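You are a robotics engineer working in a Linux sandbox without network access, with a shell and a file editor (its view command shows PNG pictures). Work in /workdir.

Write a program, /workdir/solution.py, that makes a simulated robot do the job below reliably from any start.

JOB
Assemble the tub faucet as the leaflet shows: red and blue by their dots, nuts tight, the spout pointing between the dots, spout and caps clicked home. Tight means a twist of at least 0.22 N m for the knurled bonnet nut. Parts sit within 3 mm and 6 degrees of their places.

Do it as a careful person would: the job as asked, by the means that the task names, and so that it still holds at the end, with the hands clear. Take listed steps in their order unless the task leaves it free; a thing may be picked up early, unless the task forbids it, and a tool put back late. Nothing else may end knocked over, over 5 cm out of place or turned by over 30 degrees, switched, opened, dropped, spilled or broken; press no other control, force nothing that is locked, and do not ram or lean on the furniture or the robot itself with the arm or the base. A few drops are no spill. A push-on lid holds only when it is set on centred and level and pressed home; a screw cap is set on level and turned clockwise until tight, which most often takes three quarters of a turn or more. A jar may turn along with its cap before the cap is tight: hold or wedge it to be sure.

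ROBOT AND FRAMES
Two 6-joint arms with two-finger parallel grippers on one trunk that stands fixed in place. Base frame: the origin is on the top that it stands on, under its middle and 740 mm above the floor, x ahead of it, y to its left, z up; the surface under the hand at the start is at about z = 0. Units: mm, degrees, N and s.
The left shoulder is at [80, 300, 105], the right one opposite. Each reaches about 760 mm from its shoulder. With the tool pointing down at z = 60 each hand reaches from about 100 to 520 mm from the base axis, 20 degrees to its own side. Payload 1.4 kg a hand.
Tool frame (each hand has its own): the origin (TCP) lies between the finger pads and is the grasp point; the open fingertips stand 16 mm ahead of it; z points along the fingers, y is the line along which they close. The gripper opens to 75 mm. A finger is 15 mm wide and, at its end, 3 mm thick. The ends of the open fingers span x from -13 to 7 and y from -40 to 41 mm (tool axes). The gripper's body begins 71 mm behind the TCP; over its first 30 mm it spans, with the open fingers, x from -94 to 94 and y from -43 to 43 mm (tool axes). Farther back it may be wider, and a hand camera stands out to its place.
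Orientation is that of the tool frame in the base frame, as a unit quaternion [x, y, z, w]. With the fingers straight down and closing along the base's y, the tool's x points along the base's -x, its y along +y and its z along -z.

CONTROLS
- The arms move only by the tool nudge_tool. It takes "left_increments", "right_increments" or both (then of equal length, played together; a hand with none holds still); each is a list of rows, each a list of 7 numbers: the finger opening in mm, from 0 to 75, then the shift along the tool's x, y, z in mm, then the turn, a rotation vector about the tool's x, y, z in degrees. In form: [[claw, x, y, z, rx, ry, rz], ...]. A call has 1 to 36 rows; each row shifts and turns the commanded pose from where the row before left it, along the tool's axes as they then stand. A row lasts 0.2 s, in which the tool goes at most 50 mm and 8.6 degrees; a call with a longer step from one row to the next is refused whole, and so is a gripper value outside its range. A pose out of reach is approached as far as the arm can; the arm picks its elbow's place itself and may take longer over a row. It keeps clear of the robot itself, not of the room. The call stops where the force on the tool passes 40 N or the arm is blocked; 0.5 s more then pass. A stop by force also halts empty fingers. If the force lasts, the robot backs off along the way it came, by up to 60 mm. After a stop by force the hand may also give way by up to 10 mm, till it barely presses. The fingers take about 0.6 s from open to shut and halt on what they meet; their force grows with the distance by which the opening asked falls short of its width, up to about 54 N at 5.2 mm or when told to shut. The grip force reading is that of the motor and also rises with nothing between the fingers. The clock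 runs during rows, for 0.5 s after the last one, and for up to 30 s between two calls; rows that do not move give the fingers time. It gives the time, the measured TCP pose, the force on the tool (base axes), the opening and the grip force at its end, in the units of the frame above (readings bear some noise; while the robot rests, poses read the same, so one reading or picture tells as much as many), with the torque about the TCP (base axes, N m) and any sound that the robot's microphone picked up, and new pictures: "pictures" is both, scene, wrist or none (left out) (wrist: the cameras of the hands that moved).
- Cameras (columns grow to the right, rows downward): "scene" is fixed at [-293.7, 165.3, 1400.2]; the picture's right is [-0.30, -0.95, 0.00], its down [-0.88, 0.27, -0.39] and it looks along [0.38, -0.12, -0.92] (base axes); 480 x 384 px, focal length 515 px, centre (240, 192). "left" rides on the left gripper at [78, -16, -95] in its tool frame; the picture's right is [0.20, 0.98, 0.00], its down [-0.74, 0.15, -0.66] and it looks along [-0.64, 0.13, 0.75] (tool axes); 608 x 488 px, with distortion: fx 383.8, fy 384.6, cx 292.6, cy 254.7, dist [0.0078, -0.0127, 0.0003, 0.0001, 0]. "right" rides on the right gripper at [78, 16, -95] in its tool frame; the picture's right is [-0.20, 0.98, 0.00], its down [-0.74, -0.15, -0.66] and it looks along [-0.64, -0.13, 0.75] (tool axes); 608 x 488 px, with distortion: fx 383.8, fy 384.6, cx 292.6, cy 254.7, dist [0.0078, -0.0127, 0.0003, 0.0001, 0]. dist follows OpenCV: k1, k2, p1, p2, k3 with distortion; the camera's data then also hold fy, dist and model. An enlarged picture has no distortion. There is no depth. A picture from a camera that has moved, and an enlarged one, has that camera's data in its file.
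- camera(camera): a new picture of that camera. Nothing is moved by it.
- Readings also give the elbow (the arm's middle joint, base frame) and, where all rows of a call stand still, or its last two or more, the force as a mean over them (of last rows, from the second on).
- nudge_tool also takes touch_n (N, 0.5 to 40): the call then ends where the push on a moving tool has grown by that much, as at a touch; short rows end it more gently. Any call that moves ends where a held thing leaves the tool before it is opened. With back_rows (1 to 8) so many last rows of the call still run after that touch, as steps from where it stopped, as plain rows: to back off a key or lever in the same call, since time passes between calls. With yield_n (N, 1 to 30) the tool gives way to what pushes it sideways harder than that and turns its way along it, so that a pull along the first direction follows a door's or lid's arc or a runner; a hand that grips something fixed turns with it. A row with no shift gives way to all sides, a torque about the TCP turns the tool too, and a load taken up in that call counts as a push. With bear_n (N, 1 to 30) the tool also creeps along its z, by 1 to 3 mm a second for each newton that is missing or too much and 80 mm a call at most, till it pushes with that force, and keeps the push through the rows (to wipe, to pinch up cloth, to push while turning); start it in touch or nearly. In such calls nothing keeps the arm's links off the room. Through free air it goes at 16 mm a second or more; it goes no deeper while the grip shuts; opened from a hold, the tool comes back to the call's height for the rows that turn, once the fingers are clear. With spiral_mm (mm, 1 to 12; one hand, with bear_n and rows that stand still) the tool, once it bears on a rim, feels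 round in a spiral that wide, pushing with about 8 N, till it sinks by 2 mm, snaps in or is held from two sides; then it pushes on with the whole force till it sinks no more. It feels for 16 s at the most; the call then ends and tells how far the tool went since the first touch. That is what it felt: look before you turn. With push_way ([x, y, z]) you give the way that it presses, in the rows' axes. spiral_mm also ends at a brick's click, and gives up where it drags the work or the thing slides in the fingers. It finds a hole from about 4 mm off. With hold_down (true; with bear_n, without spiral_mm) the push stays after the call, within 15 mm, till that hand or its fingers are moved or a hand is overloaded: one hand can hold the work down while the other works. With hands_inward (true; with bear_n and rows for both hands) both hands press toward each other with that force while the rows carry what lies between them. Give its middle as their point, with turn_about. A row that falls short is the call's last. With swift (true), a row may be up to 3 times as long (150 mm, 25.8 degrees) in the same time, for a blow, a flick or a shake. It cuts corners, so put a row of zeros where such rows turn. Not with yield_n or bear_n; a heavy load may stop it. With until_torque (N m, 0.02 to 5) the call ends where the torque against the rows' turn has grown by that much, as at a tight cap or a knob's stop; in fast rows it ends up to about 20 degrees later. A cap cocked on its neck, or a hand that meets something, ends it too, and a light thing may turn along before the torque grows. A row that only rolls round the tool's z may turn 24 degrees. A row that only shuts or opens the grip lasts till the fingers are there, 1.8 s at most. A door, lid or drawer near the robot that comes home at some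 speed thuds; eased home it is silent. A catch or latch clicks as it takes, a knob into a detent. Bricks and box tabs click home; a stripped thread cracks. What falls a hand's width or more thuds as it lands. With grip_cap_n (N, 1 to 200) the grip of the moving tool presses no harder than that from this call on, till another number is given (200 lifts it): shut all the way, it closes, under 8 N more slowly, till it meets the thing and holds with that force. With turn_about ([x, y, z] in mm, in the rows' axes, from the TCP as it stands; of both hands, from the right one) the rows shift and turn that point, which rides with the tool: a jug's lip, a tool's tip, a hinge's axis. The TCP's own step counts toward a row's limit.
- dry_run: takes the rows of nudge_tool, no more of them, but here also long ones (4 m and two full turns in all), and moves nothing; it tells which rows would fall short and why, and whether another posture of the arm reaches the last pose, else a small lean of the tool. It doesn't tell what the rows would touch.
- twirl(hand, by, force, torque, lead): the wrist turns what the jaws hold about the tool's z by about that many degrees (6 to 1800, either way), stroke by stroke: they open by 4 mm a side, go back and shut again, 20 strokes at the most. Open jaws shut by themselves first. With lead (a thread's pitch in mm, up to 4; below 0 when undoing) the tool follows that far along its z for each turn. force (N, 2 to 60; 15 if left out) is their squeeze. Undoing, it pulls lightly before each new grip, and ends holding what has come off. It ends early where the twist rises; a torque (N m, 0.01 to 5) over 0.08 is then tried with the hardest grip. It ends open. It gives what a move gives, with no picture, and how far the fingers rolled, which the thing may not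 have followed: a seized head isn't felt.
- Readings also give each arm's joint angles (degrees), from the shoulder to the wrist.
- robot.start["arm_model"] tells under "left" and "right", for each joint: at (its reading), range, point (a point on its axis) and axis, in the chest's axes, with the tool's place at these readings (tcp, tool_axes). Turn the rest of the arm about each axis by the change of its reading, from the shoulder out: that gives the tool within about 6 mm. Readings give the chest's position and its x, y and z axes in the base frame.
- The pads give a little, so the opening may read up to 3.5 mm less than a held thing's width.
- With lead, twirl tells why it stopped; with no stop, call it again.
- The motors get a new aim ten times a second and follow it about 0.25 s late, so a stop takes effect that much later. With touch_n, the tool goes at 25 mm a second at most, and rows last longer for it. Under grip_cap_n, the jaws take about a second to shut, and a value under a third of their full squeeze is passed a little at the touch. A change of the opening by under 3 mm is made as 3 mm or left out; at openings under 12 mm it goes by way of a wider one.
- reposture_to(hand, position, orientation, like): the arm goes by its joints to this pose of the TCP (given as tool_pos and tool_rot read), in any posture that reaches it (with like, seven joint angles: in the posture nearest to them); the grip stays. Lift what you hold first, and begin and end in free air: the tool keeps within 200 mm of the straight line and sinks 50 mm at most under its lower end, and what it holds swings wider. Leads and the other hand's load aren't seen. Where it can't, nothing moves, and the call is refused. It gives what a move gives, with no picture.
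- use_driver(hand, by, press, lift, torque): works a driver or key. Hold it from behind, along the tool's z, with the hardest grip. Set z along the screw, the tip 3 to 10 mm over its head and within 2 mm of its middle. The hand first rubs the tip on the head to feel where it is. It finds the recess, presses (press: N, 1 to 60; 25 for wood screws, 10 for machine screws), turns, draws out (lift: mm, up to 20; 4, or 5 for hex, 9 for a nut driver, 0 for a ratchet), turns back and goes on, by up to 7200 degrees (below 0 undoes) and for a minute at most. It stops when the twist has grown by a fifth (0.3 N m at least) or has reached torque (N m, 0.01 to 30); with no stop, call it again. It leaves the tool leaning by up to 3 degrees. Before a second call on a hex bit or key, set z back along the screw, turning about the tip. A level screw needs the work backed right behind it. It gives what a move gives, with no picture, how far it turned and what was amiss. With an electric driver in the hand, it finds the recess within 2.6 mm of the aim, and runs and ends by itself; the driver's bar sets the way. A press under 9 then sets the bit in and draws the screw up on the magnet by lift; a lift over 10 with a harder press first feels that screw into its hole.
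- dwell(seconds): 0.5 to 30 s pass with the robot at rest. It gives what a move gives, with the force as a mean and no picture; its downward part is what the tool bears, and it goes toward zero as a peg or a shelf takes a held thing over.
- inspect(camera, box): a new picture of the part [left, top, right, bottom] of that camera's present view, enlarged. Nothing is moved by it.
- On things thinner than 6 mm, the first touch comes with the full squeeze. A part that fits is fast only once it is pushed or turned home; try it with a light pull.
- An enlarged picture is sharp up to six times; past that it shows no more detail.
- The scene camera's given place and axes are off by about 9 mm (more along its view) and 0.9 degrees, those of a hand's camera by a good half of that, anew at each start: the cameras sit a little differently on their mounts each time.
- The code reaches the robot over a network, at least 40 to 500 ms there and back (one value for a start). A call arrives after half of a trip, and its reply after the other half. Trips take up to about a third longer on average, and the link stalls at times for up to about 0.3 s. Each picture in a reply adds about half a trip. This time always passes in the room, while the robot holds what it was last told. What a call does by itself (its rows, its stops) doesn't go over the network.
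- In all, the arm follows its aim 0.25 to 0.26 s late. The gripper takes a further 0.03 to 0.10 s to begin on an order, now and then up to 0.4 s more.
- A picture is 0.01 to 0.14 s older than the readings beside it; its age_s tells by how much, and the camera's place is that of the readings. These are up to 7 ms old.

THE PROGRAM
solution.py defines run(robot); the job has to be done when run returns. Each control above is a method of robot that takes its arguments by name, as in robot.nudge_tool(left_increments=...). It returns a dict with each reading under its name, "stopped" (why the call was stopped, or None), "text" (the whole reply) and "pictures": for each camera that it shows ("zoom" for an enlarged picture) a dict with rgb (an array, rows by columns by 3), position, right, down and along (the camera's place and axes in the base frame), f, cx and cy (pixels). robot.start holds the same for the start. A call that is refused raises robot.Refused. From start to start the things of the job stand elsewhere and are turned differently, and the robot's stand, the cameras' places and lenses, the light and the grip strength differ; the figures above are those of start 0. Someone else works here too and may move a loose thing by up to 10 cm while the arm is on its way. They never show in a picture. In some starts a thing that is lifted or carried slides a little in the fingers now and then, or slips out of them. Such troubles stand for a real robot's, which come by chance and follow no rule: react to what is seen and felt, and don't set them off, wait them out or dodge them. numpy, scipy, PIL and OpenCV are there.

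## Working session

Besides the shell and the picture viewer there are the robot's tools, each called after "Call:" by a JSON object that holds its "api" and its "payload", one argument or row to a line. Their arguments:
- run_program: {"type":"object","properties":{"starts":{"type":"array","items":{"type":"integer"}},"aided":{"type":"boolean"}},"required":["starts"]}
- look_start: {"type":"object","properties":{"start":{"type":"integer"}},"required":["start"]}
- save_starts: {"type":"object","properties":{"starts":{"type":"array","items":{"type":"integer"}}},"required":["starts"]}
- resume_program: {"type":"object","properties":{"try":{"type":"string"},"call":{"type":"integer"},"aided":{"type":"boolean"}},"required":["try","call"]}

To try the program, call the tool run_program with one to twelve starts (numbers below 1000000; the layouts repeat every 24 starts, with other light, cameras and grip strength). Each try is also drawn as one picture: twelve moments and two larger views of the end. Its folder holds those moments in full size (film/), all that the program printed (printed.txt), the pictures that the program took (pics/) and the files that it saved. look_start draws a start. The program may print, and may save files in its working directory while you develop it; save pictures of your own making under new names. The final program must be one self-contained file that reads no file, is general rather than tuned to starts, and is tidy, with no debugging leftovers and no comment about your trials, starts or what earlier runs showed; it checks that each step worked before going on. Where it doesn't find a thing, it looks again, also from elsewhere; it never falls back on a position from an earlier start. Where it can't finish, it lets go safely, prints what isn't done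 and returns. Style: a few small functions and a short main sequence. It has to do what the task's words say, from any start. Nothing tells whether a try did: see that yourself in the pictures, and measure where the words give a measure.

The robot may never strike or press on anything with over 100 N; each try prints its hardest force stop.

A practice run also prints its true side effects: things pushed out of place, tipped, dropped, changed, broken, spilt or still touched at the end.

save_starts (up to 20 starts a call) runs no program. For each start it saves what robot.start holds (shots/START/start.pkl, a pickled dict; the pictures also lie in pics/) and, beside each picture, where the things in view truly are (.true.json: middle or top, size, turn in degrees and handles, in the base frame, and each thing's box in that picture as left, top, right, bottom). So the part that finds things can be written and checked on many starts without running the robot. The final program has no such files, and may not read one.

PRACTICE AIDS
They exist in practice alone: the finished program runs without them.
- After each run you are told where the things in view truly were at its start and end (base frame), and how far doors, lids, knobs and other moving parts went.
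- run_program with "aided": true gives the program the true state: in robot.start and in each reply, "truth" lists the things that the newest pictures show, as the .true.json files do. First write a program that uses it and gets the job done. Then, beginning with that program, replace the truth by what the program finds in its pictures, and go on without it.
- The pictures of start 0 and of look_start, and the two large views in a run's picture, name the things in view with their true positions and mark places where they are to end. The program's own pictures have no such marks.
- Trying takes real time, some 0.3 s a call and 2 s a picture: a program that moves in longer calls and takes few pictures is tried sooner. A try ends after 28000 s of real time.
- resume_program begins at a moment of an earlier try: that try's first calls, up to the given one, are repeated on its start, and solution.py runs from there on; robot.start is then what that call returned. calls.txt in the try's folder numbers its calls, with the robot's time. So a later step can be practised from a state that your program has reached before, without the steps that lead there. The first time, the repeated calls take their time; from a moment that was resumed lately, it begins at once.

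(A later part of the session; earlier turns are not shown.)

View /workdir/tmp/m0.png

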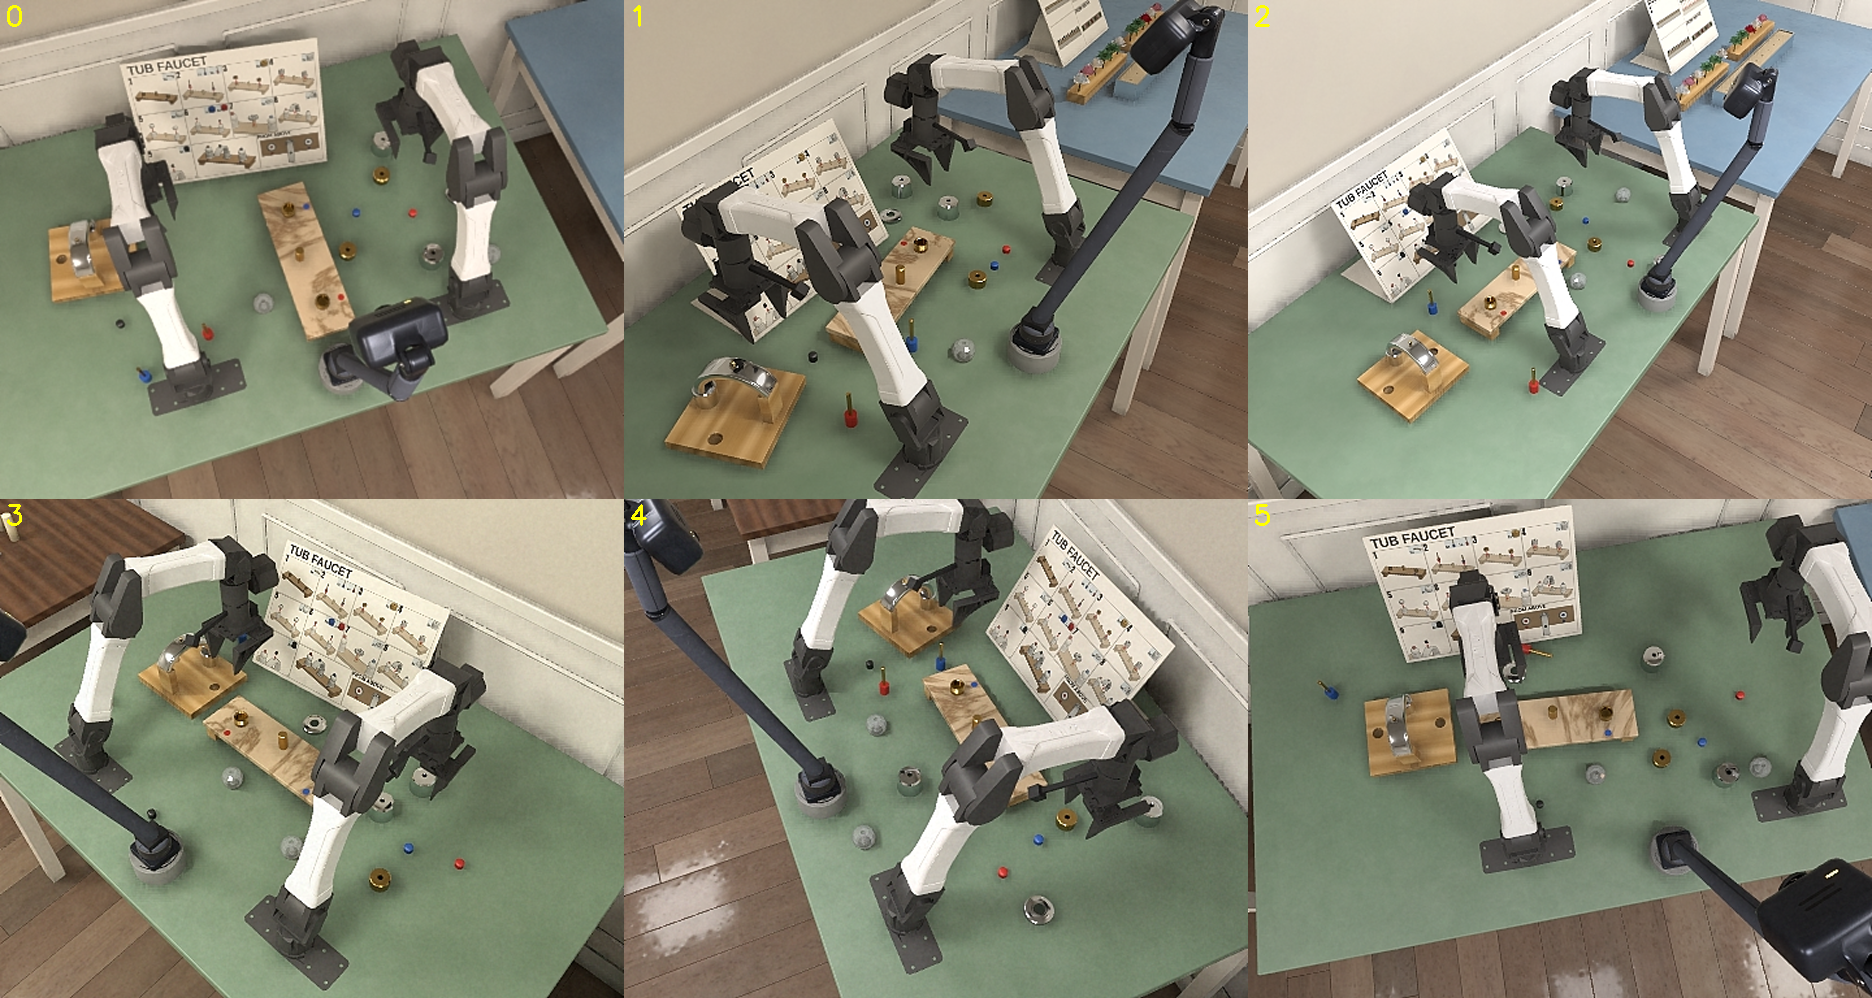

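View /workdir/tmp/m1.png

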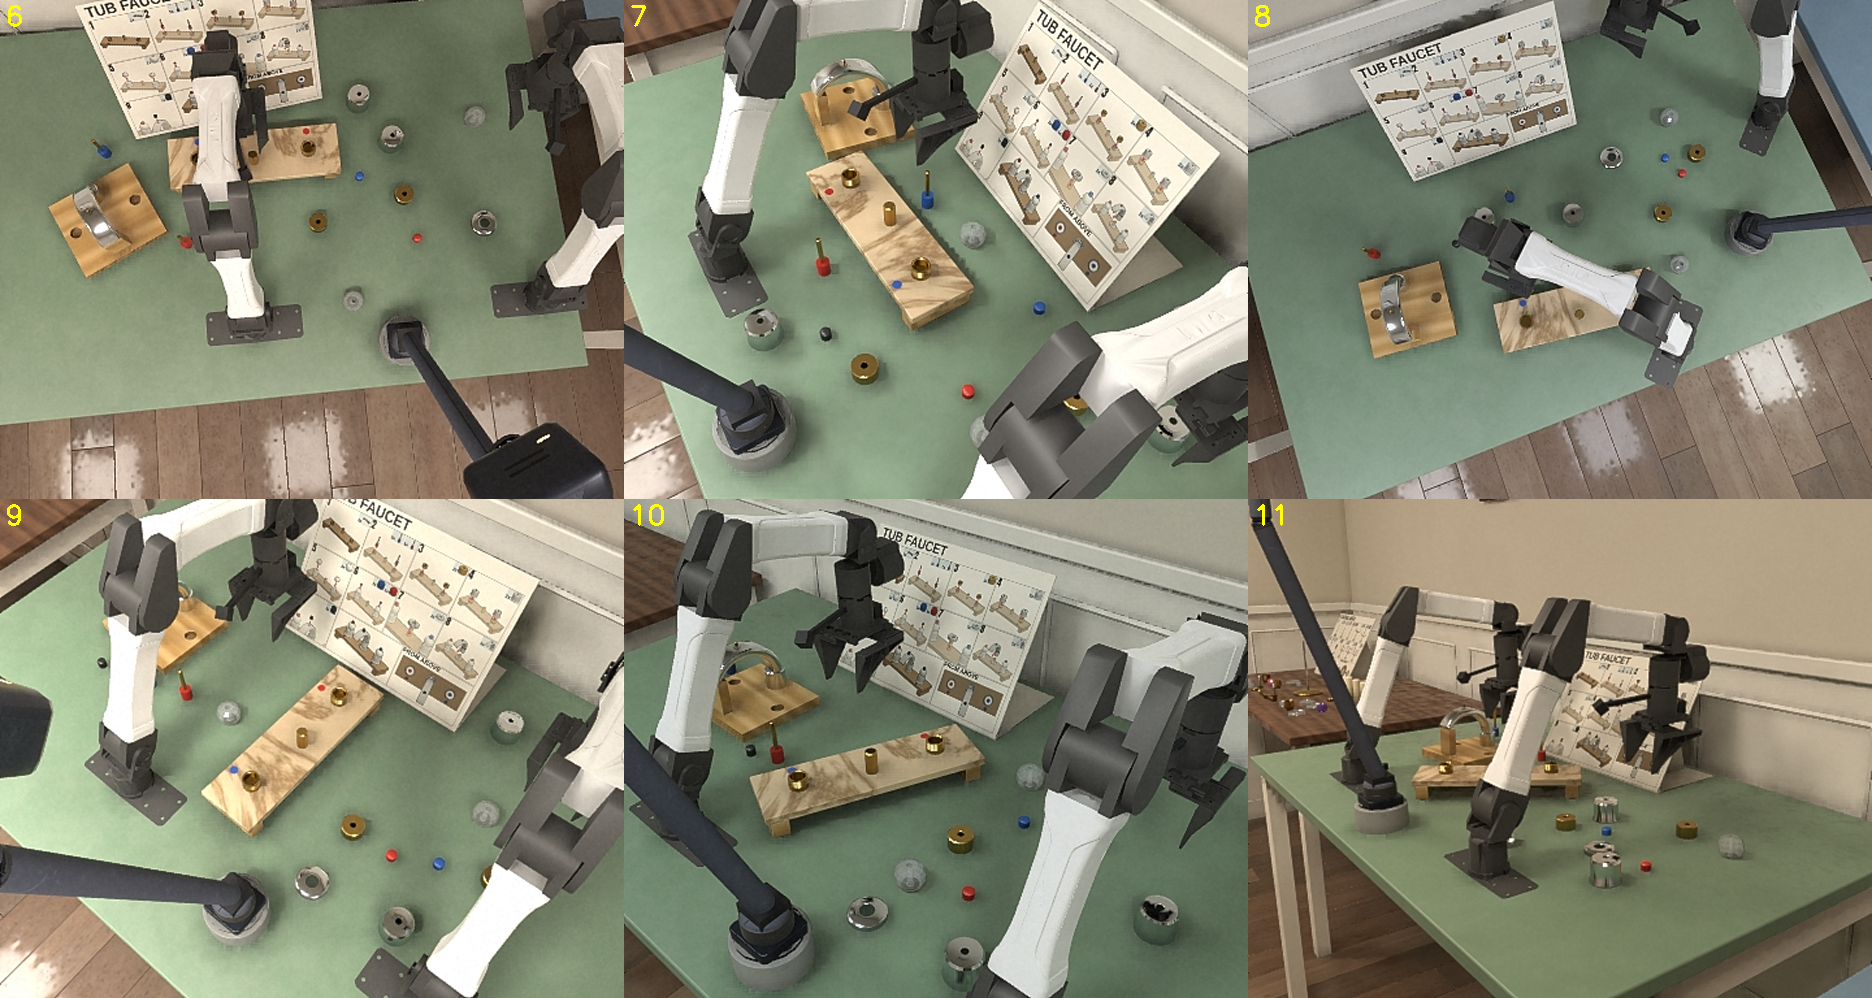

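View /workdir/tmp/m2.png

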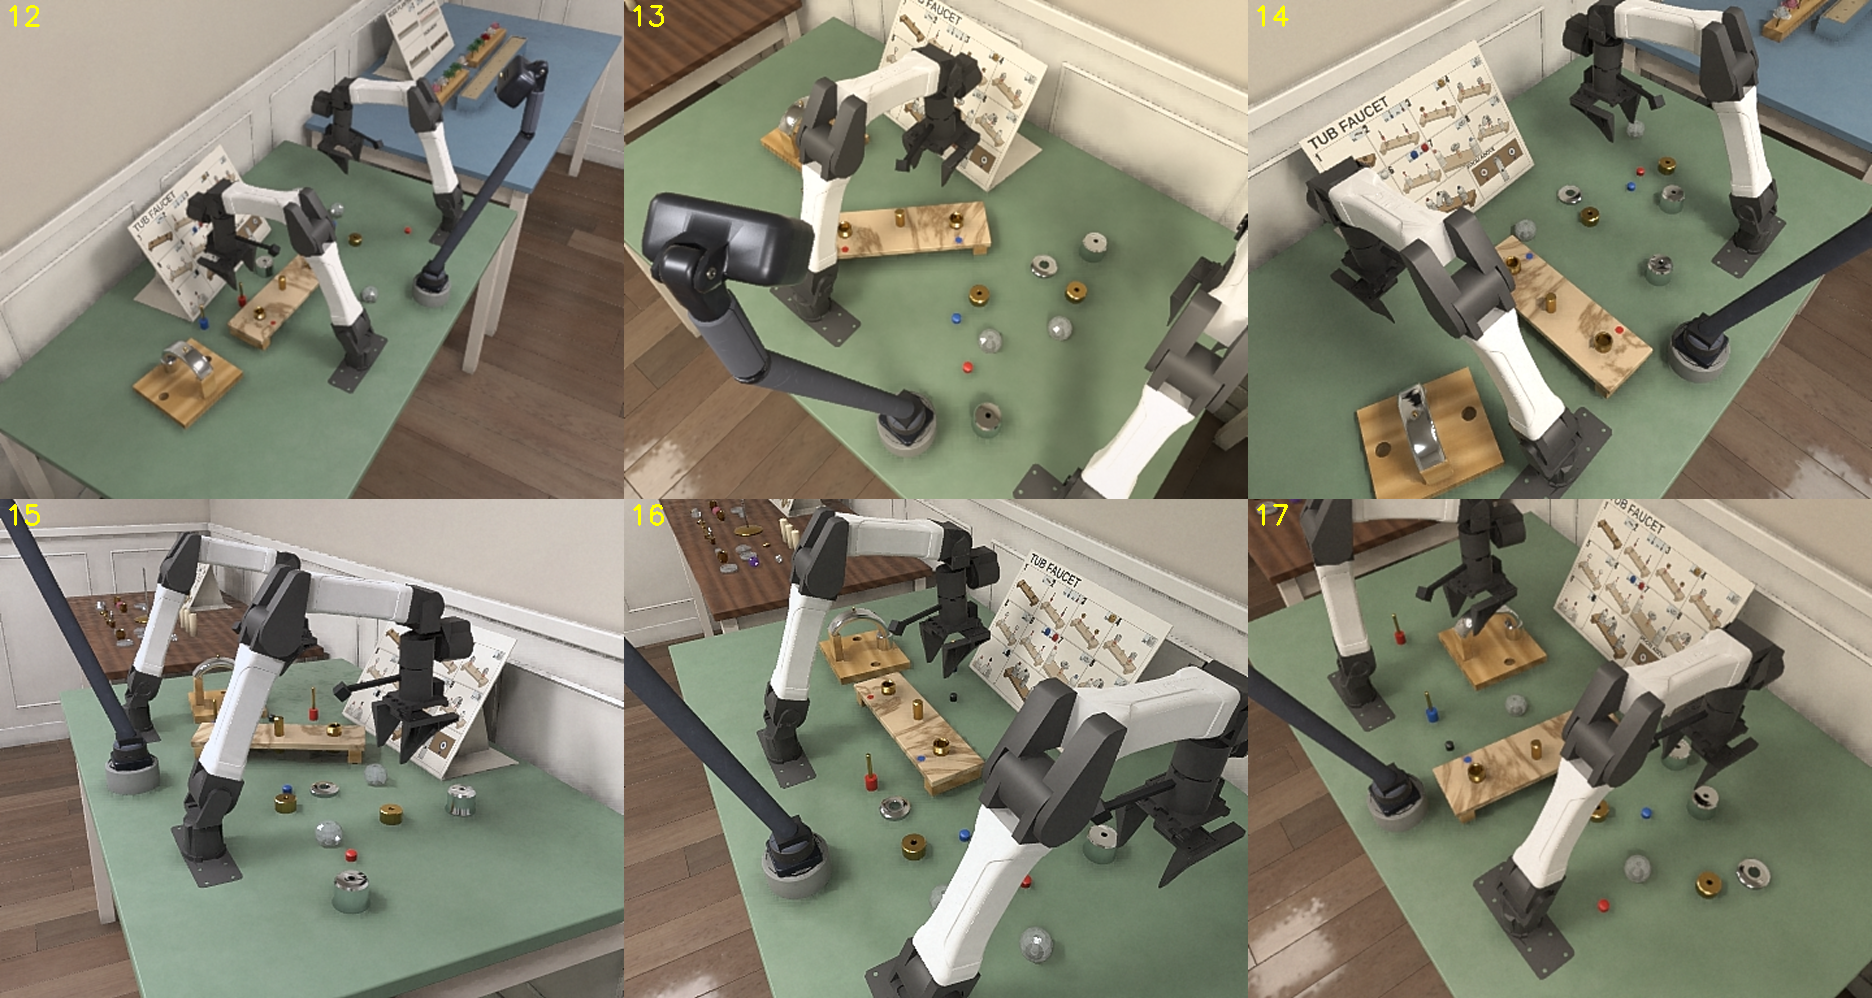

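View /workdir/tmp/m3.png

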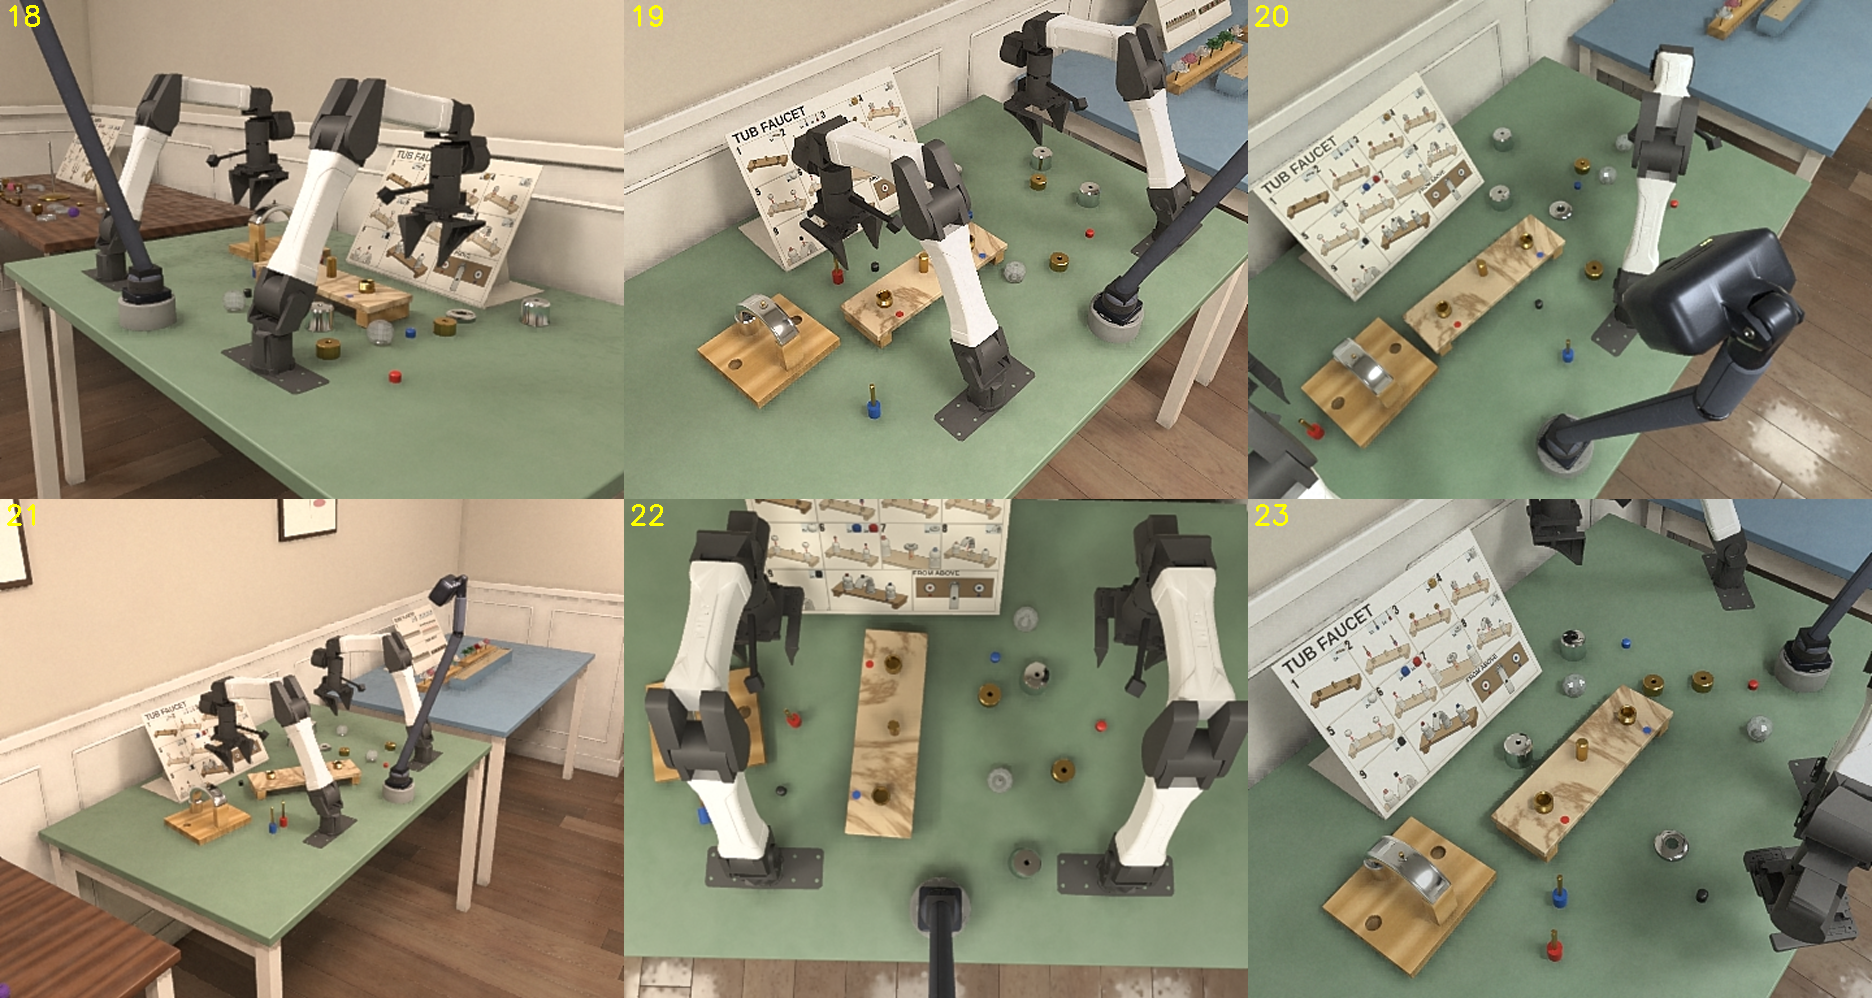

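```bash
cd /workdir; cat > tmp/t.py <<'E'
import json
for s in range(24):
    t=json.load(open(f'shots/{s}/pics/000_scene.true.json'))['things']
    seen={(x['name'],tuple(x['centre'])):x for x in t}
    for c in('left','right'):
        for x in json.load(open(f'shots/{s}/pics/000_{c}.true.json'))['things']: seen.setdefault((x['name'],tuple(x['centre'])),x)
    print(s,len(seen),[(x['name'],x['centre'],x['size'],x['tilt']) for x in seen.values() if x['tilt']>0 or (x['foot_top_z'][0]>1 and 'spout' not in x['name'])], set(k for x in seen.values() for k in x)-{'name','centre','size','yaw','tilt','foot_top_z','box'})
sz={}
for s in range(24):
    for x in json.load(open(f'shots/{s}/pics/000_scene.true.json'))['things']:
        sz.setdefault(x['name'],set()).add(tuple(x['size']))
for k,v in sz.items(): print(k,v)
E
python3 tmp/t.py
```

```text
0 16 [] set()
1 15 [] set()
2 13 [] set()
3 14 [] set()
4 15 [] set()
5 16 [('valve cartridge', [509.0, 204.0, 11.0], [22.0, 22.0, 81.0], 90)] set()
6 15 [] set()
7 15 [] set()
8 16 [] set()
9 15 [] set()
10 16 [] set()
11 15 [] set()
12 12 [] set()
13 13 [] set()
14 15 [] set()
15 16 [] set()
16 15 [] set()
17 16 [] set()
18 16 [] set()
19 14 [] set()
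20 14 [] set()
21 15 [] set()
22 16 [('valve cartridge', [172.0, 413.0, 11.0], [22.0, 22.0, 81.0], 90)] set()
23 15 [] set()
faucet deck plate {(360.0, 110.0, 86.0)}
valve cartridge {(22.0, 22.0, 81.0)}
valve cover {(52.0, 52.0, 41.0)}
crystal knob {(45.0, 45.0, 36.0)}
spout flange {(54.0, 54.0, 11.0)}
knurled bonnet nut {(40.0, 40.0, 22.0)}
index cap {(18.0, 18.0, 14.0)}
arched spout {(40.0, 155.0, 120.0)}
diverter button {(17.0, 17.0, 17.0)}
spout holder {(190.0, 175.0, 87.0)}
leaflet {(420.0, 193.0, 265.0)}
```

```bash
cd /workdir; cat > solution.py <<'E'
import pickle
def run(robot):
    print(robot.start.get('truth'))
    for box in ([90,25,175,90],[165,25,255,90],[90,80,175,145],[165,70,255,140],[190,135,280,205],[200,200,280,265],[30,160,115,235]):
        r=robot.inspect(camera='scene',box=box)
        p=r['pictures']['zoom']
        print(p['rgb'].shape,{k:v for k,v in p.items() if k!='rgb'})
    print(r['text'])
    print([m for m in dir(robot) if not m.startswith('_')])
E
```

```text
(no output)
```

Call:
{"api": "run_program", "payload": {
  "starts": [0],
  "aided": true
}}

```text
start 0: the program ran to its end; ended at 2 s after 7 calls; force stops 0; side effects: none; picture: runs/004_start0/film.png
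truly, at the start (base frame, mm): faucet deck plate middle [257.0, 2.0, 43.0], turned 2.0 degrees; valve cartridge middle [159.0, 250.0, 41.0], turned -99.0 degrees; valve cover middle [493.0, -266.0, 21.0], turned -47.0 degrees; crystal knob middle [188.0, 118.0, 18.0], turned -105.0 degrees; valve cartridge middle [109.0, 396.0, 41.0], turned -115.0 degrees; valve cover middle [182.0, -271.0, 21.0], turned -51.0 degrees; crystal knob middle [148.0, -399.0, 18.0], turned 170.0 degrees; spout flange middle [319.0, -392.0, 6.0], turned 33.0 degrees; knurled bonnet nut middle [254.0, -97.0, 11.0], turned -15.0 degrees; index cap middle [302.0, -273.0, 7.0], turned -76.0 degrees; knurled bonnet nut middle [414.0, -236.0, 11.0], turned -105.0 degrees; index cap middle [342.0, -148.0, 7.0], turned -90.0 degrees; arched spout middle [410.0, 451.0, 80.0], turned -96.0 degrees; diverter button middle [241.0, 425.0, 9.0], turned -63.0 degrees; spout holder middle [410.0, 451.0, 44.0], turned -96.0 degrees; leaflet middle [619.0, 69.0, 133.0], turned -98.0 degrees
truly, at the end (base frame, mm): faucet deck plate middle [257.0, 2.0, 43.0], turned 2.0 degrees; valve cartridge middle [159.0, 250.0, 41.0], turned -99.0 degrees; valve cover middle [493.0, -266.0, 21.0], turned -47.0 degrees; crystal knob middle [188.0, 118.0, 18.0], turned -105.0 degrees; valve cartridge middle [109.0, 396.0, 41.0], turned -115.0 degrees; valve cover middle [182.0, -271.0, 21.0], turned -51.0 degrees; crystal knob middle [148.0, -399.0, 18.0], turned 170.0 degrees; spout flange middle [319.0, -392.0, 6.0], turned 33.0 degrees; knurled bonnet nut middle [254.0, -97.0, 11.0], turned -15.0 degrees; index cap middle [302.0, -273.0, 7.0], turned -76.0 degrees; knurled bonnet nut middle [414.0, -236.0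, 11.0], turned -105.0 degrees; index cap middle [342.0, -148.0, 7.0], turned -90.0 degrees; arched spout middle [410.0, 451.0, 80.0], turned -96.0 degrees; diverter button middle [241.0, 425.0, 9.0], turned -63.0 degrees; spout holder middle [410.0, 451.0, 44.0], turned -96.0 degrees; leaflet middle [619.0, 69.0, 133.0], turned -98.0 degrees
e': 'index cap', 'centre': [342.0, -148.0, 7.0], 'size': [18.0, 18.0, 14.0], 'yaw': -90.0, 'tilt': 0, 'foot_top_z': [0.0, 14.0]}, {'name': 'arched spout', 'centre': [410.0, 451.0, 80.0], 'size': [40.0, 155.0, 120.0], 'yaw': -96.0, 'tilt': 0, 'foot_top_z': [20.0, 141.0]}, {'name': 'diverter button', 'centre': [241.0, 425.0, 9.0], 'size': [17.0, 17.0, 17.0], 'yaw': -63.0, 'tilt': 0, 'foot_top_z': [0.0, 17.0]}, {'name': 'spout holder', 'centre': [410.0, 451.0, 44.0], 'size': [190.0, 175.0, 87.0], 'yaw': -96.0, 'tilt': 0, 'foot_top_z': [0.0, 87.0]}, {'name': 'leaflet', 'centre': [619.0, 69.0, 133.0], 'size': [420.0, 193.0, 265.0], 'yaw': -98.0, 'tilt': 0, 'foot_top_z': [0.0, 265.0]}]
(384, 480, 3) {'position': array([-293.7,  165.3, 1400.2]), 'right': array([-0.298 , -0.9546,  0.    ]), 'down': array([-0.8775,  0.274 , -0.3936]), 'along': array([ 0.3757, -0.1173, -0.9193]), 'f': 2908.7, 'cx': 847.1, 'cy': 951.5, 'age_s': 0.086}
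(384, 480, 3) {'position': array([-293.7,  165.3, 1400.2]), 'right': array([-0.298 , -0.9546,  0.    ]), 'down': array([-0.8775,  0.274 , -0.3936]), 'along': array([ 0.3757, -0.1173, -0.9193]), 'f': 2747.1, 'cx': 400.0, 'cy': 909.3, 'age_s': 0.094}
(384, 480, 3) {'position': array([-293.7,  165.3, 1400.2]), 'right': array([-0.298 , -0.9546,  0.    ]), 'down': array([-0.8775,  0.274 , -0.3936]), 'along': array([ 0.3757, -0.1173, -0.9193]), 'f': 2908.7, 'cx': 847.1, 'cy': 640.9, 'age_s': 0.092}
(384, 480, 3) {'position': array([-293.7,  165.3, 1400.2]), 'right': array([-0.298 , -0.9546,  0.    ]), 'down': array([-0.8775,  0.274 , -0.3936]), 'along': array([ 0.3757, -0.1173, -0.9193]), 'f': 2747.1, 'cx': 400.0, 'cy': 656.0, 'age_s': 0.067}
(384, 480, 3) {'position': array([-293.7,  165.3, 1400.2]), 'right': array([-0.298 , -0.9546,  0.    ]), 'down': array([-0.8775,  0.274 , -0.3936]), 'along': array([ 0.3757, -0.1173, -0.9193]), 'f': 2747.1, 'cx': 266.7, 'cy': 309.3, 'age_s': 0.075}
(384, 480, 3) {'position': array([-293.7,  165.3, 1400.2]), 'right': array([-0.298 , -0.9546,  0.    ]), 'down': array([-0.8775,  0.274 , -0.3936]), 'along': array([ 0.3757, -0.1173, -0.9193]), 'f': 3043.0, 'cx': 240.0, 'cy': -47.3, 'age_s': 0.083}
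(384, 480, 3) {'position': array([-293.7,  165.3, 1400.2]), 'right': array([-0.298 , -0.9546,  0.    ]), 'down': array([-0.8775,  0.274 , -0.3936]), 'along': array([ 0.3757, -0.1173, -0.9193]), 'f': 2637.2, 'cx': 1097.6, 'cy': 163.8, 'age_s': 0.081}
5.12 times; it has an f, cx and cy of its own
['Refused', 'start']
```

```bash
cd /workdir; ls -R runs/004_start0 | head -70; cat runs/004_start0/calls.txt; python3 - <<'E'
import cv2,numpy as np,glob
f=sorted(glob.glob('runs/004_start0/pics/*zoom*.png'))
ims=[cv2.resize(cv2.imread(x),None,fx=2,fy=2,interpolation=cv2.INTER_CUBIC) for x in f]
cv2.imwrite('tmp/a.png',np.vstack([np.hstack(ims[:2]),np.hstack(ims[2:4])]))
cv2.imwrite('tmp/b.png',np.hstack([cv2.imread(x) for x in f[4:]]))
E
```

```text
runs/004_start0:
calls.txt
film
film.png
pics
printed.txt
solution.py

runs/004_start0/film:
00_0s.png
01_0s.png
02_0s.png
03_0s.png
04_0s.png
05_0s.png
06_2s.png
07_2s.png
08_2s.png
09_2s.png
10_2s.png
11_2s.png

runs/004_start0/pics:
000_left.json
000_left.png
000_right.json
000_right.png
000_scene.json
000_scene.png
001_zoom.json
001_zoom.png
002_zoom.json
002_zoom.png
003_zoom.json
003_zoom.png
004_zoom.json
004_zoom.png
005_zoom.json
005_zoom.png
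006_zoom.json
006_zoom.png
007_zoom.json
007_zoom.png
1 0.1 s inspect
2 0.5 s inspect
3 0.8 s inspect
4 1.1 s inspect
5 1.5 s inspect
6 1.8 s inspect
7 2.1 s inspect
```

View /workdir/tmp/a.png

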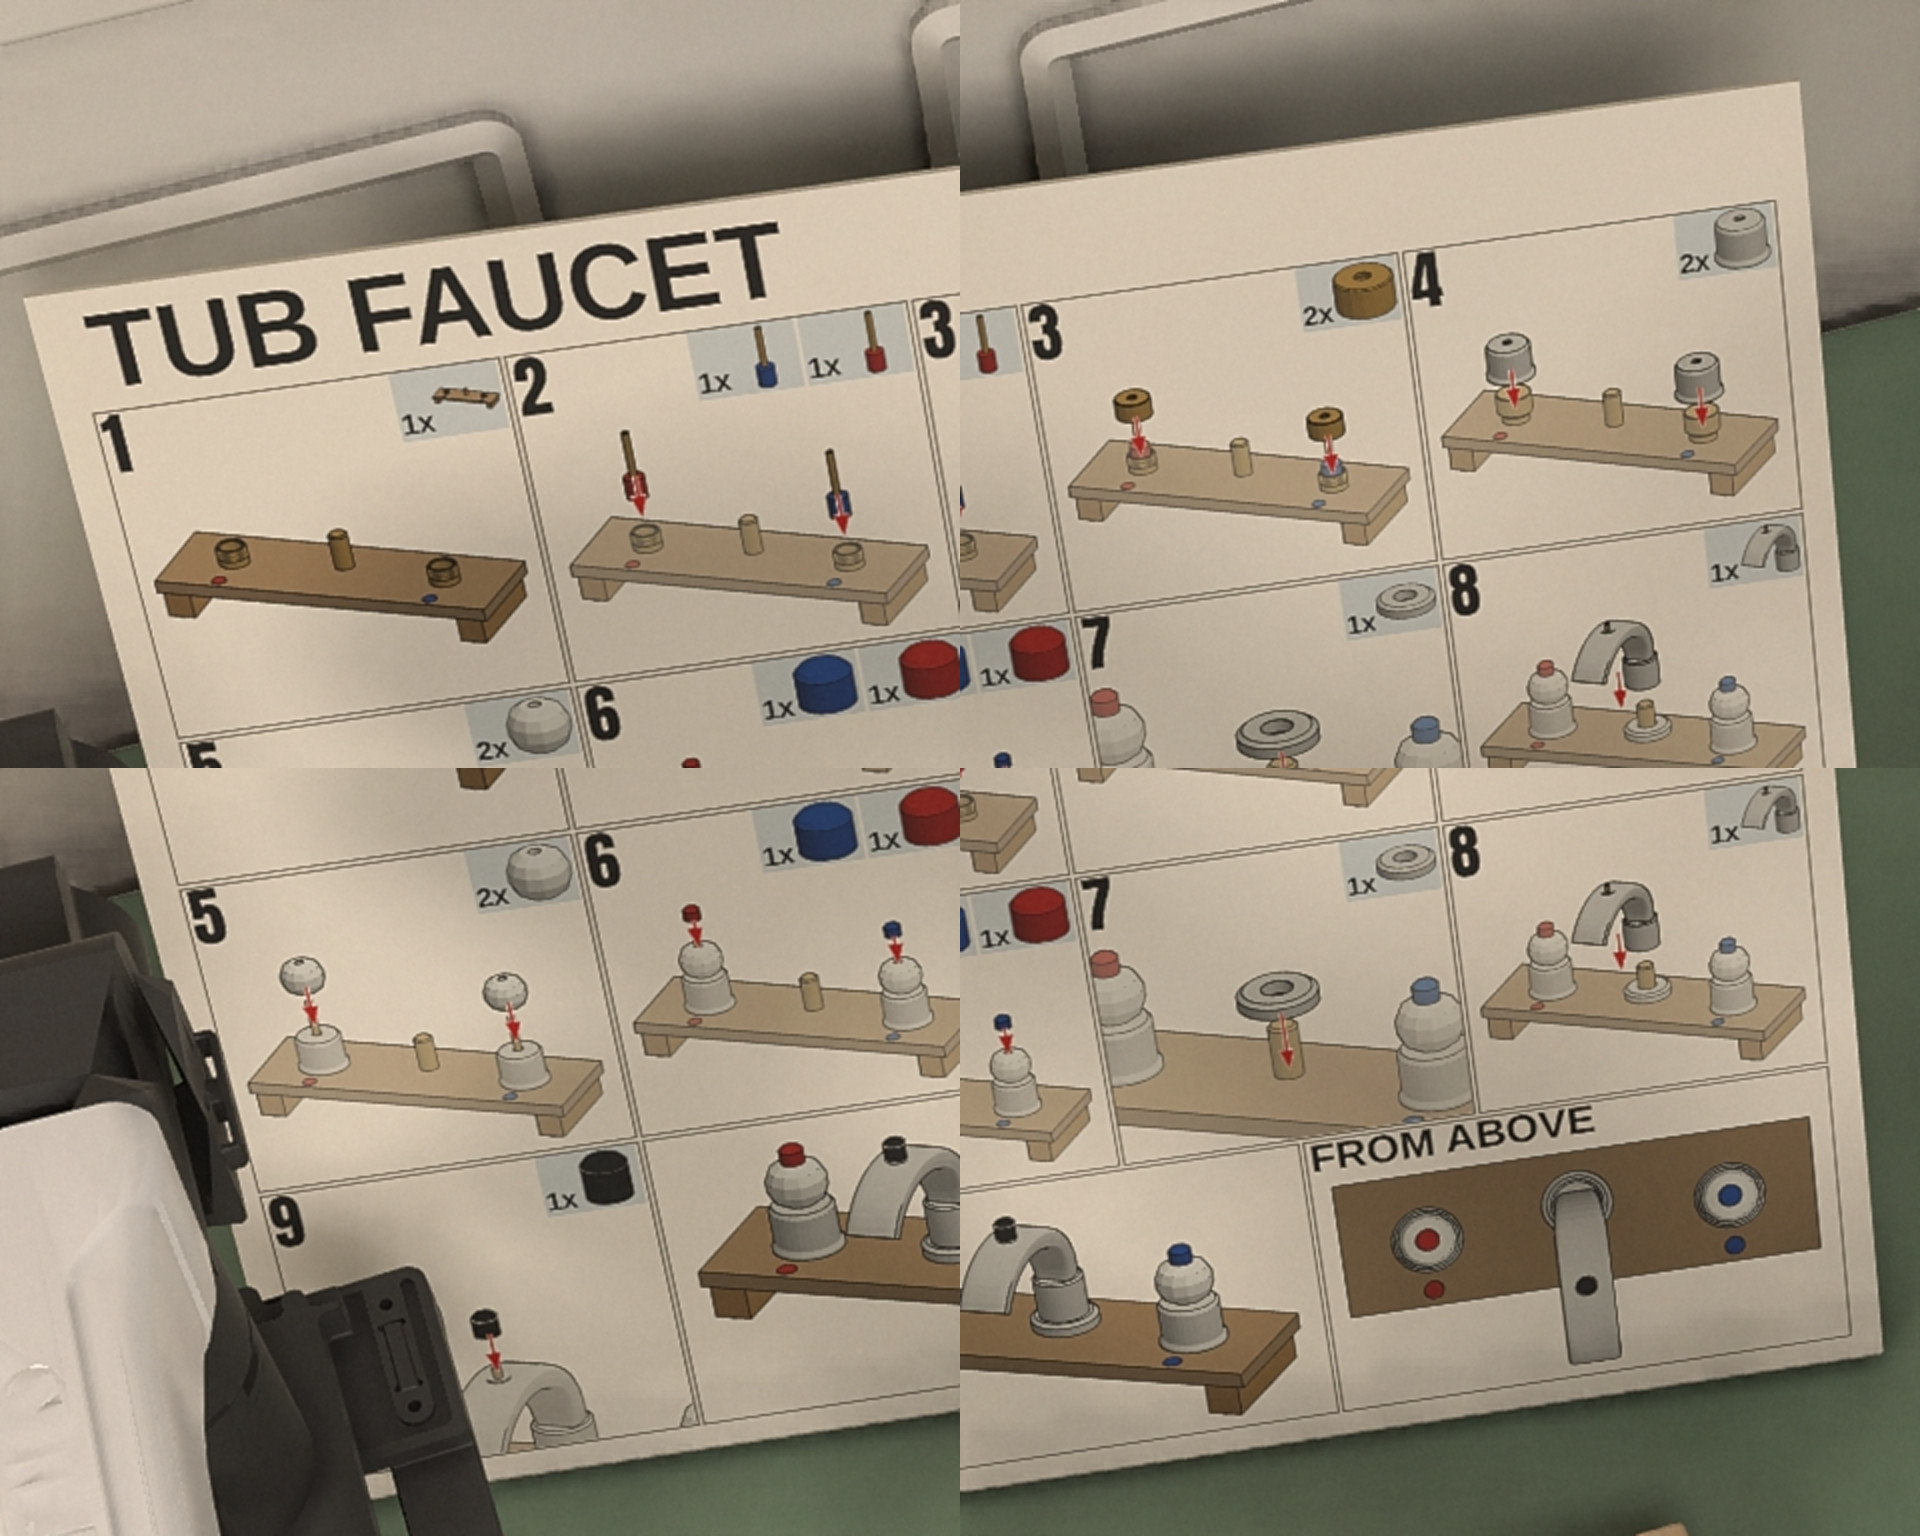

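View /workdir/tmp/b.png

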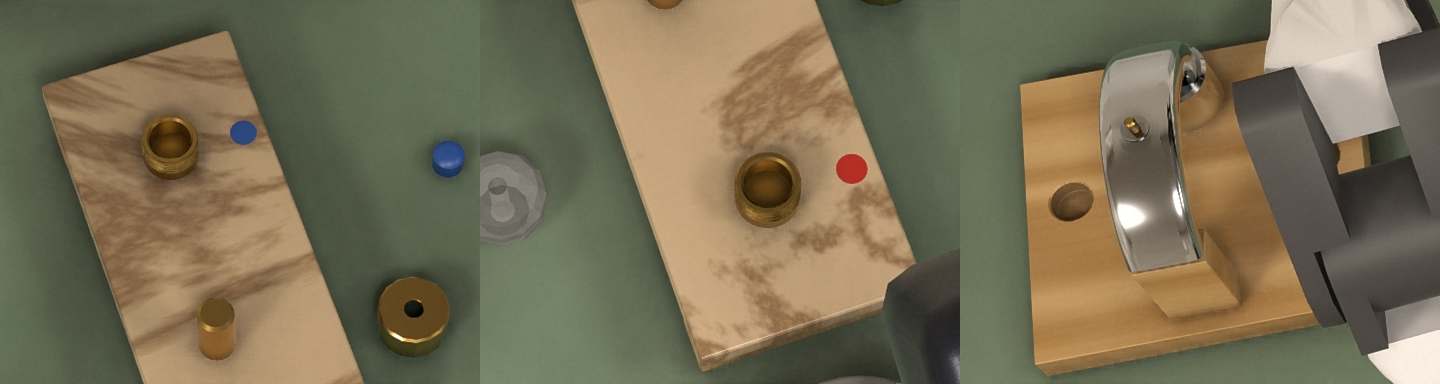

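```bash
cd /workdir
cat > solution.py <<'E'
import pickle, numpy as np
from scipy.spatial.transform import Rotation as Ro
LOG=[]
def pose(r,h): return np.array(r[h+'_tool_pos'],float), Ro.from_quat(r[h+'_tool_rot']).as_matrix()
def down(yaw,pitch=0):
    return Ro.from_euler('z',yaw,degrees=True).as_matrix()@Ro.from_euler('y',-pitch,degrees=True).as_matrix()@np.diag([-1.,1,-1])
def rows(p,R,p1,R1,w):
    rv=Ro.from_matrix(R.T@R1).as_rotvec()
    n=int(max(1,np.ceil(np.linalg.norm(p1-p)/40),np.ceil(np.degrees(np.linalg.norm(rv))/8)))
    out=[]
    for i in range(n):
        Ri=R@Ro.from_rotvec(rv*i/n).as_matrix()
        out.append([w]+list(Ri.T@(p1-p)/n)+list(np.degrees(rv)/n))
    return [[float(x) for x in r] for r in out]
def run(robot):
    r=robot.start; h='right'
    def call(rw,**k):
        nonlocal r
        r=robot.nudge_tool(right_increments=rw,**k); LOG.append((rw,r))
        p,R=pose(r,h)
        print(r['time'],np.round(p,1),np.round(Ro.from_matrix(R@down(0).T).as_rotvec(degrees=True),2),r[h+'_joint angles'],r[h+'_wrist_force'],r['stopped'])
    print('zero rows')
    for i in range(3): call([[75,0,0,0,0,0,0]])
    print(r['text'])
    print('up 50'); call([[75,0,0,-25,0,0,0]]*2)
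    for i in range(2): call([[75,0,0,0,0,0,0]])
    for ax in range(3):
        for sg in (1,-1):
            print('steps',ax,sg)
            for i in range(6):
                d=[0,0,0]; d[ax]=sg*2
                call([[75]+d+[0,0,0]])
    print(robot.dry_run(right_increments=[[75,-200,0,0,0,0,0]])['text'])
    print(robot.dry_run(right_increments=[[75,-200,0,0,0,0,0]]).keys())
    pickle.dump(LOG,open('log.pkl','wb'))
E
```

```text
(no output)
```

Call:
{"api": "run_program", "payload": {
  "starts": [0]
}}

```text
start 0: the program ran to its end; ended at 40 s after 44 calls; force stops 0; side effects: none; picture: runs/005_start0/film.png
truly, at the start (base frame, mm): faucet deck plate middle [257.0, 2.0, 43.0], turned 2.0 degrees; valve cartridge middle [159.0, 250.0, 41.0], turned -99.0 degrees; valve cover middle [493.0, -266.0, 21.0], turned -47.0 degrees; crystal knob middle [188.0, 118.0, 18.0], turned -105.0 degrees; valve cartridge middle [109.0, 396.0, 41.0], turned -115.0 degrees; valve cover middle [182.0, -271.0, 21.0], turned -51.0 degrees; crystal knob middle [148.0, -399.0, 18.0], turned 170.0 degrees; spout flange middle [319.0, -392.0, 6.0], turned 33.0 degrees; knurled bonnet nut middle [254.0, -97.0, 11.0], turned -15.0 degrees; index cap middle [302.0, -273.0, 7.0], turned -76.0 degrees; knurled bonnet nut middle [414.0, -236.0, 11.0], turned -105.0 degrees; index cap middle [342.0, -148.0, 7.0], turned -90.0 degrees; arched spout middle [410.0, 451.0, 80.0], turned -96.0 degrees; diverter button middle [241.0, 425.0, 9.0], turned -63.0 degrees; spout holder middle [410.0, 451.0, 44.0], turned -96.0 degrees; leaflet middle [619.0, 69.0, 133.0], turned -98.0 degrees
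truly, at the end (base frame, mm): faucet deck plate middle [257.0, 2.0, 43.0], turned 2.0 degrees; valve cartridge middle [159.0, 250.0, 41.0], turned -99.0 degrees; valve cover middle [493.0, -266.0, 21.0], turned -47.0 degrees; crystal knob middle [188.0, 118.0, 18.0], turned -105.0 degrees; valve cartridge middle [109.0, 396.0, 41.0], turned -115.0 degrees; valve cover middle [182.0, -271.0, 21.0], turned -51.0 degrees; crystal knob middle [148.0, -399.0, 18.0], turned 170.0 degrees; spout flange middle [319.0, -392.0, 6.0], turned 33.0 degrees; knurled bonnet nut middle [254.0, -97.0, 11.0], turned -15.0 degrees; index cap middle [302.0, -273.0, 7.0], turned -76.0 degrees; knurled bonnet nut middle [414.0, -236.0, 11.0], turned -105.0 degrees; index cap middle [342.0, -148.0, 7.0], turned -90.0 degrees; arched spout middle [410.0, 451.0, 80.0], turned -96.0 degrees; diverter button middle [241.0, 425.0, 9.0], turned -63.0 degrees; spout holder middle [410.0, 451.0, 44.0], turned -96.0 degrees; leaflet middle [619.0, 69.0, 133.0], turned -98.0 degrees
 86.7, 89.0, 1.4] [-2.3, -0.2, -1.5] None
22.5 [ 397.6 -286.1  154.8] [ 1.03 -1.15  0.  ] [1.7, 24.6, 0.0, 67.6, 86.7, 89.0, 1.7] [-2.3, 0.1, -1.2] None
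steps 1 -1
23.4 [ 397.6 -286.   154.8] [ 1.03 -1.15 -0.11] [1.7, 24.6, 0.0, 67.6, 86.7, 89.0, 1.7] [-3.7, -0.9, -2.3] None
24.4 [ 397.4 -286.6  155. ] [ 1.03 -1.15 -0.11] [1.6, 24.6, 0.0, 67.5, 86.8, 89.0, 1.7] [-2.7, 0.0, -1.4] None
25.3 [ 397.5 -287.3  154.9] [ 0.92 -1.15 -0.34] [1.4, 24.6, 0.0, 67.5, 86.7, 89.0, 1.7] [-2.9, 0.5, -1.4] None
26.2 [ 397.5 -287.8  154.8] [ 0.92 -1.15 -0.34] [1.4, 24.6, 0.0, 67.5, 86.7, 89.0, 1.7] [-3.3, 0.2, -2.7] None
27.2 [ 397.6 -288.3  155.1] [ 1.03 -1.26 -0.46] [1.3, 24.6, 0.0, 67.4, 86.7, 89.0, 1.7] [-3.8, 1.1, -3.3] None
28.1 [ 398.5 -290.6  155.9] [ 1.03 -1.37 -0.69] [0.9, 24.6, 0.0, 67.2, 86.8, 89.0, 1.6] [-3.9, -0.6, -1.5] None
steps 2 1
29.0 [ 398.8 -290.6  155.8] [ 1.03 -1.37 -0.57] [0.9, 24.6, 0.0, 67.3, 86.7, 89.0, 1.5] [-2.6, 0.1, -0.9] None
29.9 [ 398.9 -290.6  155.8] [ 1.03 -1.49 -0.57] [0.9, 24.6, 0.0, 67.3, 86.6, 89.0, 1.5] [-0.8, -0.2, -1.7] None
30.9 [ 399.  -290.6  155.7] [ 1.03 -1.49 -0.57] [0.9, 24.6, 0.0, 67.3, 86.6, 89.0, 1.5] [-0.4, 0.7, 1.2] None
31.8 [ 399.  -290.6  155.6] [ 1.03 -1.49 -0.57] [0.9, 24.6, 0.0, 67.3, 86.6, 89.0, 1.5] [0.3, 0.0, 1.7] None
32.7 [ 396.9 -290.6  153.5] [ 1.03 -0.92 -0.57] [0.9, 24.6, 0.0, 68.0, 86.5, 89.0, 1.5] [1.0, 0.0, 0.7] None
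33.6 [ 396.8 -290.6  151.2] [ 1.03 -0.8  -0.57] [0.9, 24.6, 0.0, 68.5, 86.2, 89.0, 1.6] [0.9, 0.6, 1.0] None
steps 2 -1
34.6 [ 396.9 -290.6  151.2] [ 1.03 -0.8  -0.57] [0.9, 24.5, 0.0, 68.5, 86.1, 89.0, 1.6] [0.9, 0.8, 0.3] None
35.5 [ 396.9 -290.6  151.3] [ 1.03 -0.8  -0.57] [0.9, 24.5, 0.0, 68.5, 86.2, 89.0, 1.6] [0.2, 0.7, 1.8] None
36.4 [ 396.8 -290.6  151.3] [ 1.03 -0.8  -0.57] [0.9, 24.6, 0.0, 68.5, 86.2, 89.0, 1.6] [-0.7, -0.6, -0.4] None
37.4 [ 396.7 -290.6  151.4] [ 1.03 -0.69 -0.57] [0.9, 24.6, 0.0, 68.4, 86.2, 89.0, 1.6] [-2.3, 0.8, -1.1] None
38.3 [ 396.9 -290.7  151.9] [ 1.03 -0.8  -0.57] [0.9, 24.6, 0.0, 68.3, 86.3, 89.0, 1.5] [-3.6, 0.4, -1.4] None
39.2 [ 397.8 -290.8  154.4] [ 1.03 -1.15 -0.57] [0.9, 24.6, 0.0, 67.6, 86.6, 89.0, 1.5] [-3.3, 0.7, -2.6] None
right hand would fall short: row 1 (row 1: joint 4 at its end (1 is at the shoulder); short by 196.0 mm and 0.0 degrees; no clear posture reaches the last pose from here; it does with the tool turned by [0.0, -30.0, 0.0] degrees about the base axes)
dict_keys(['stopped', 'text', 'right hand would fall short', 'pictures'])
```

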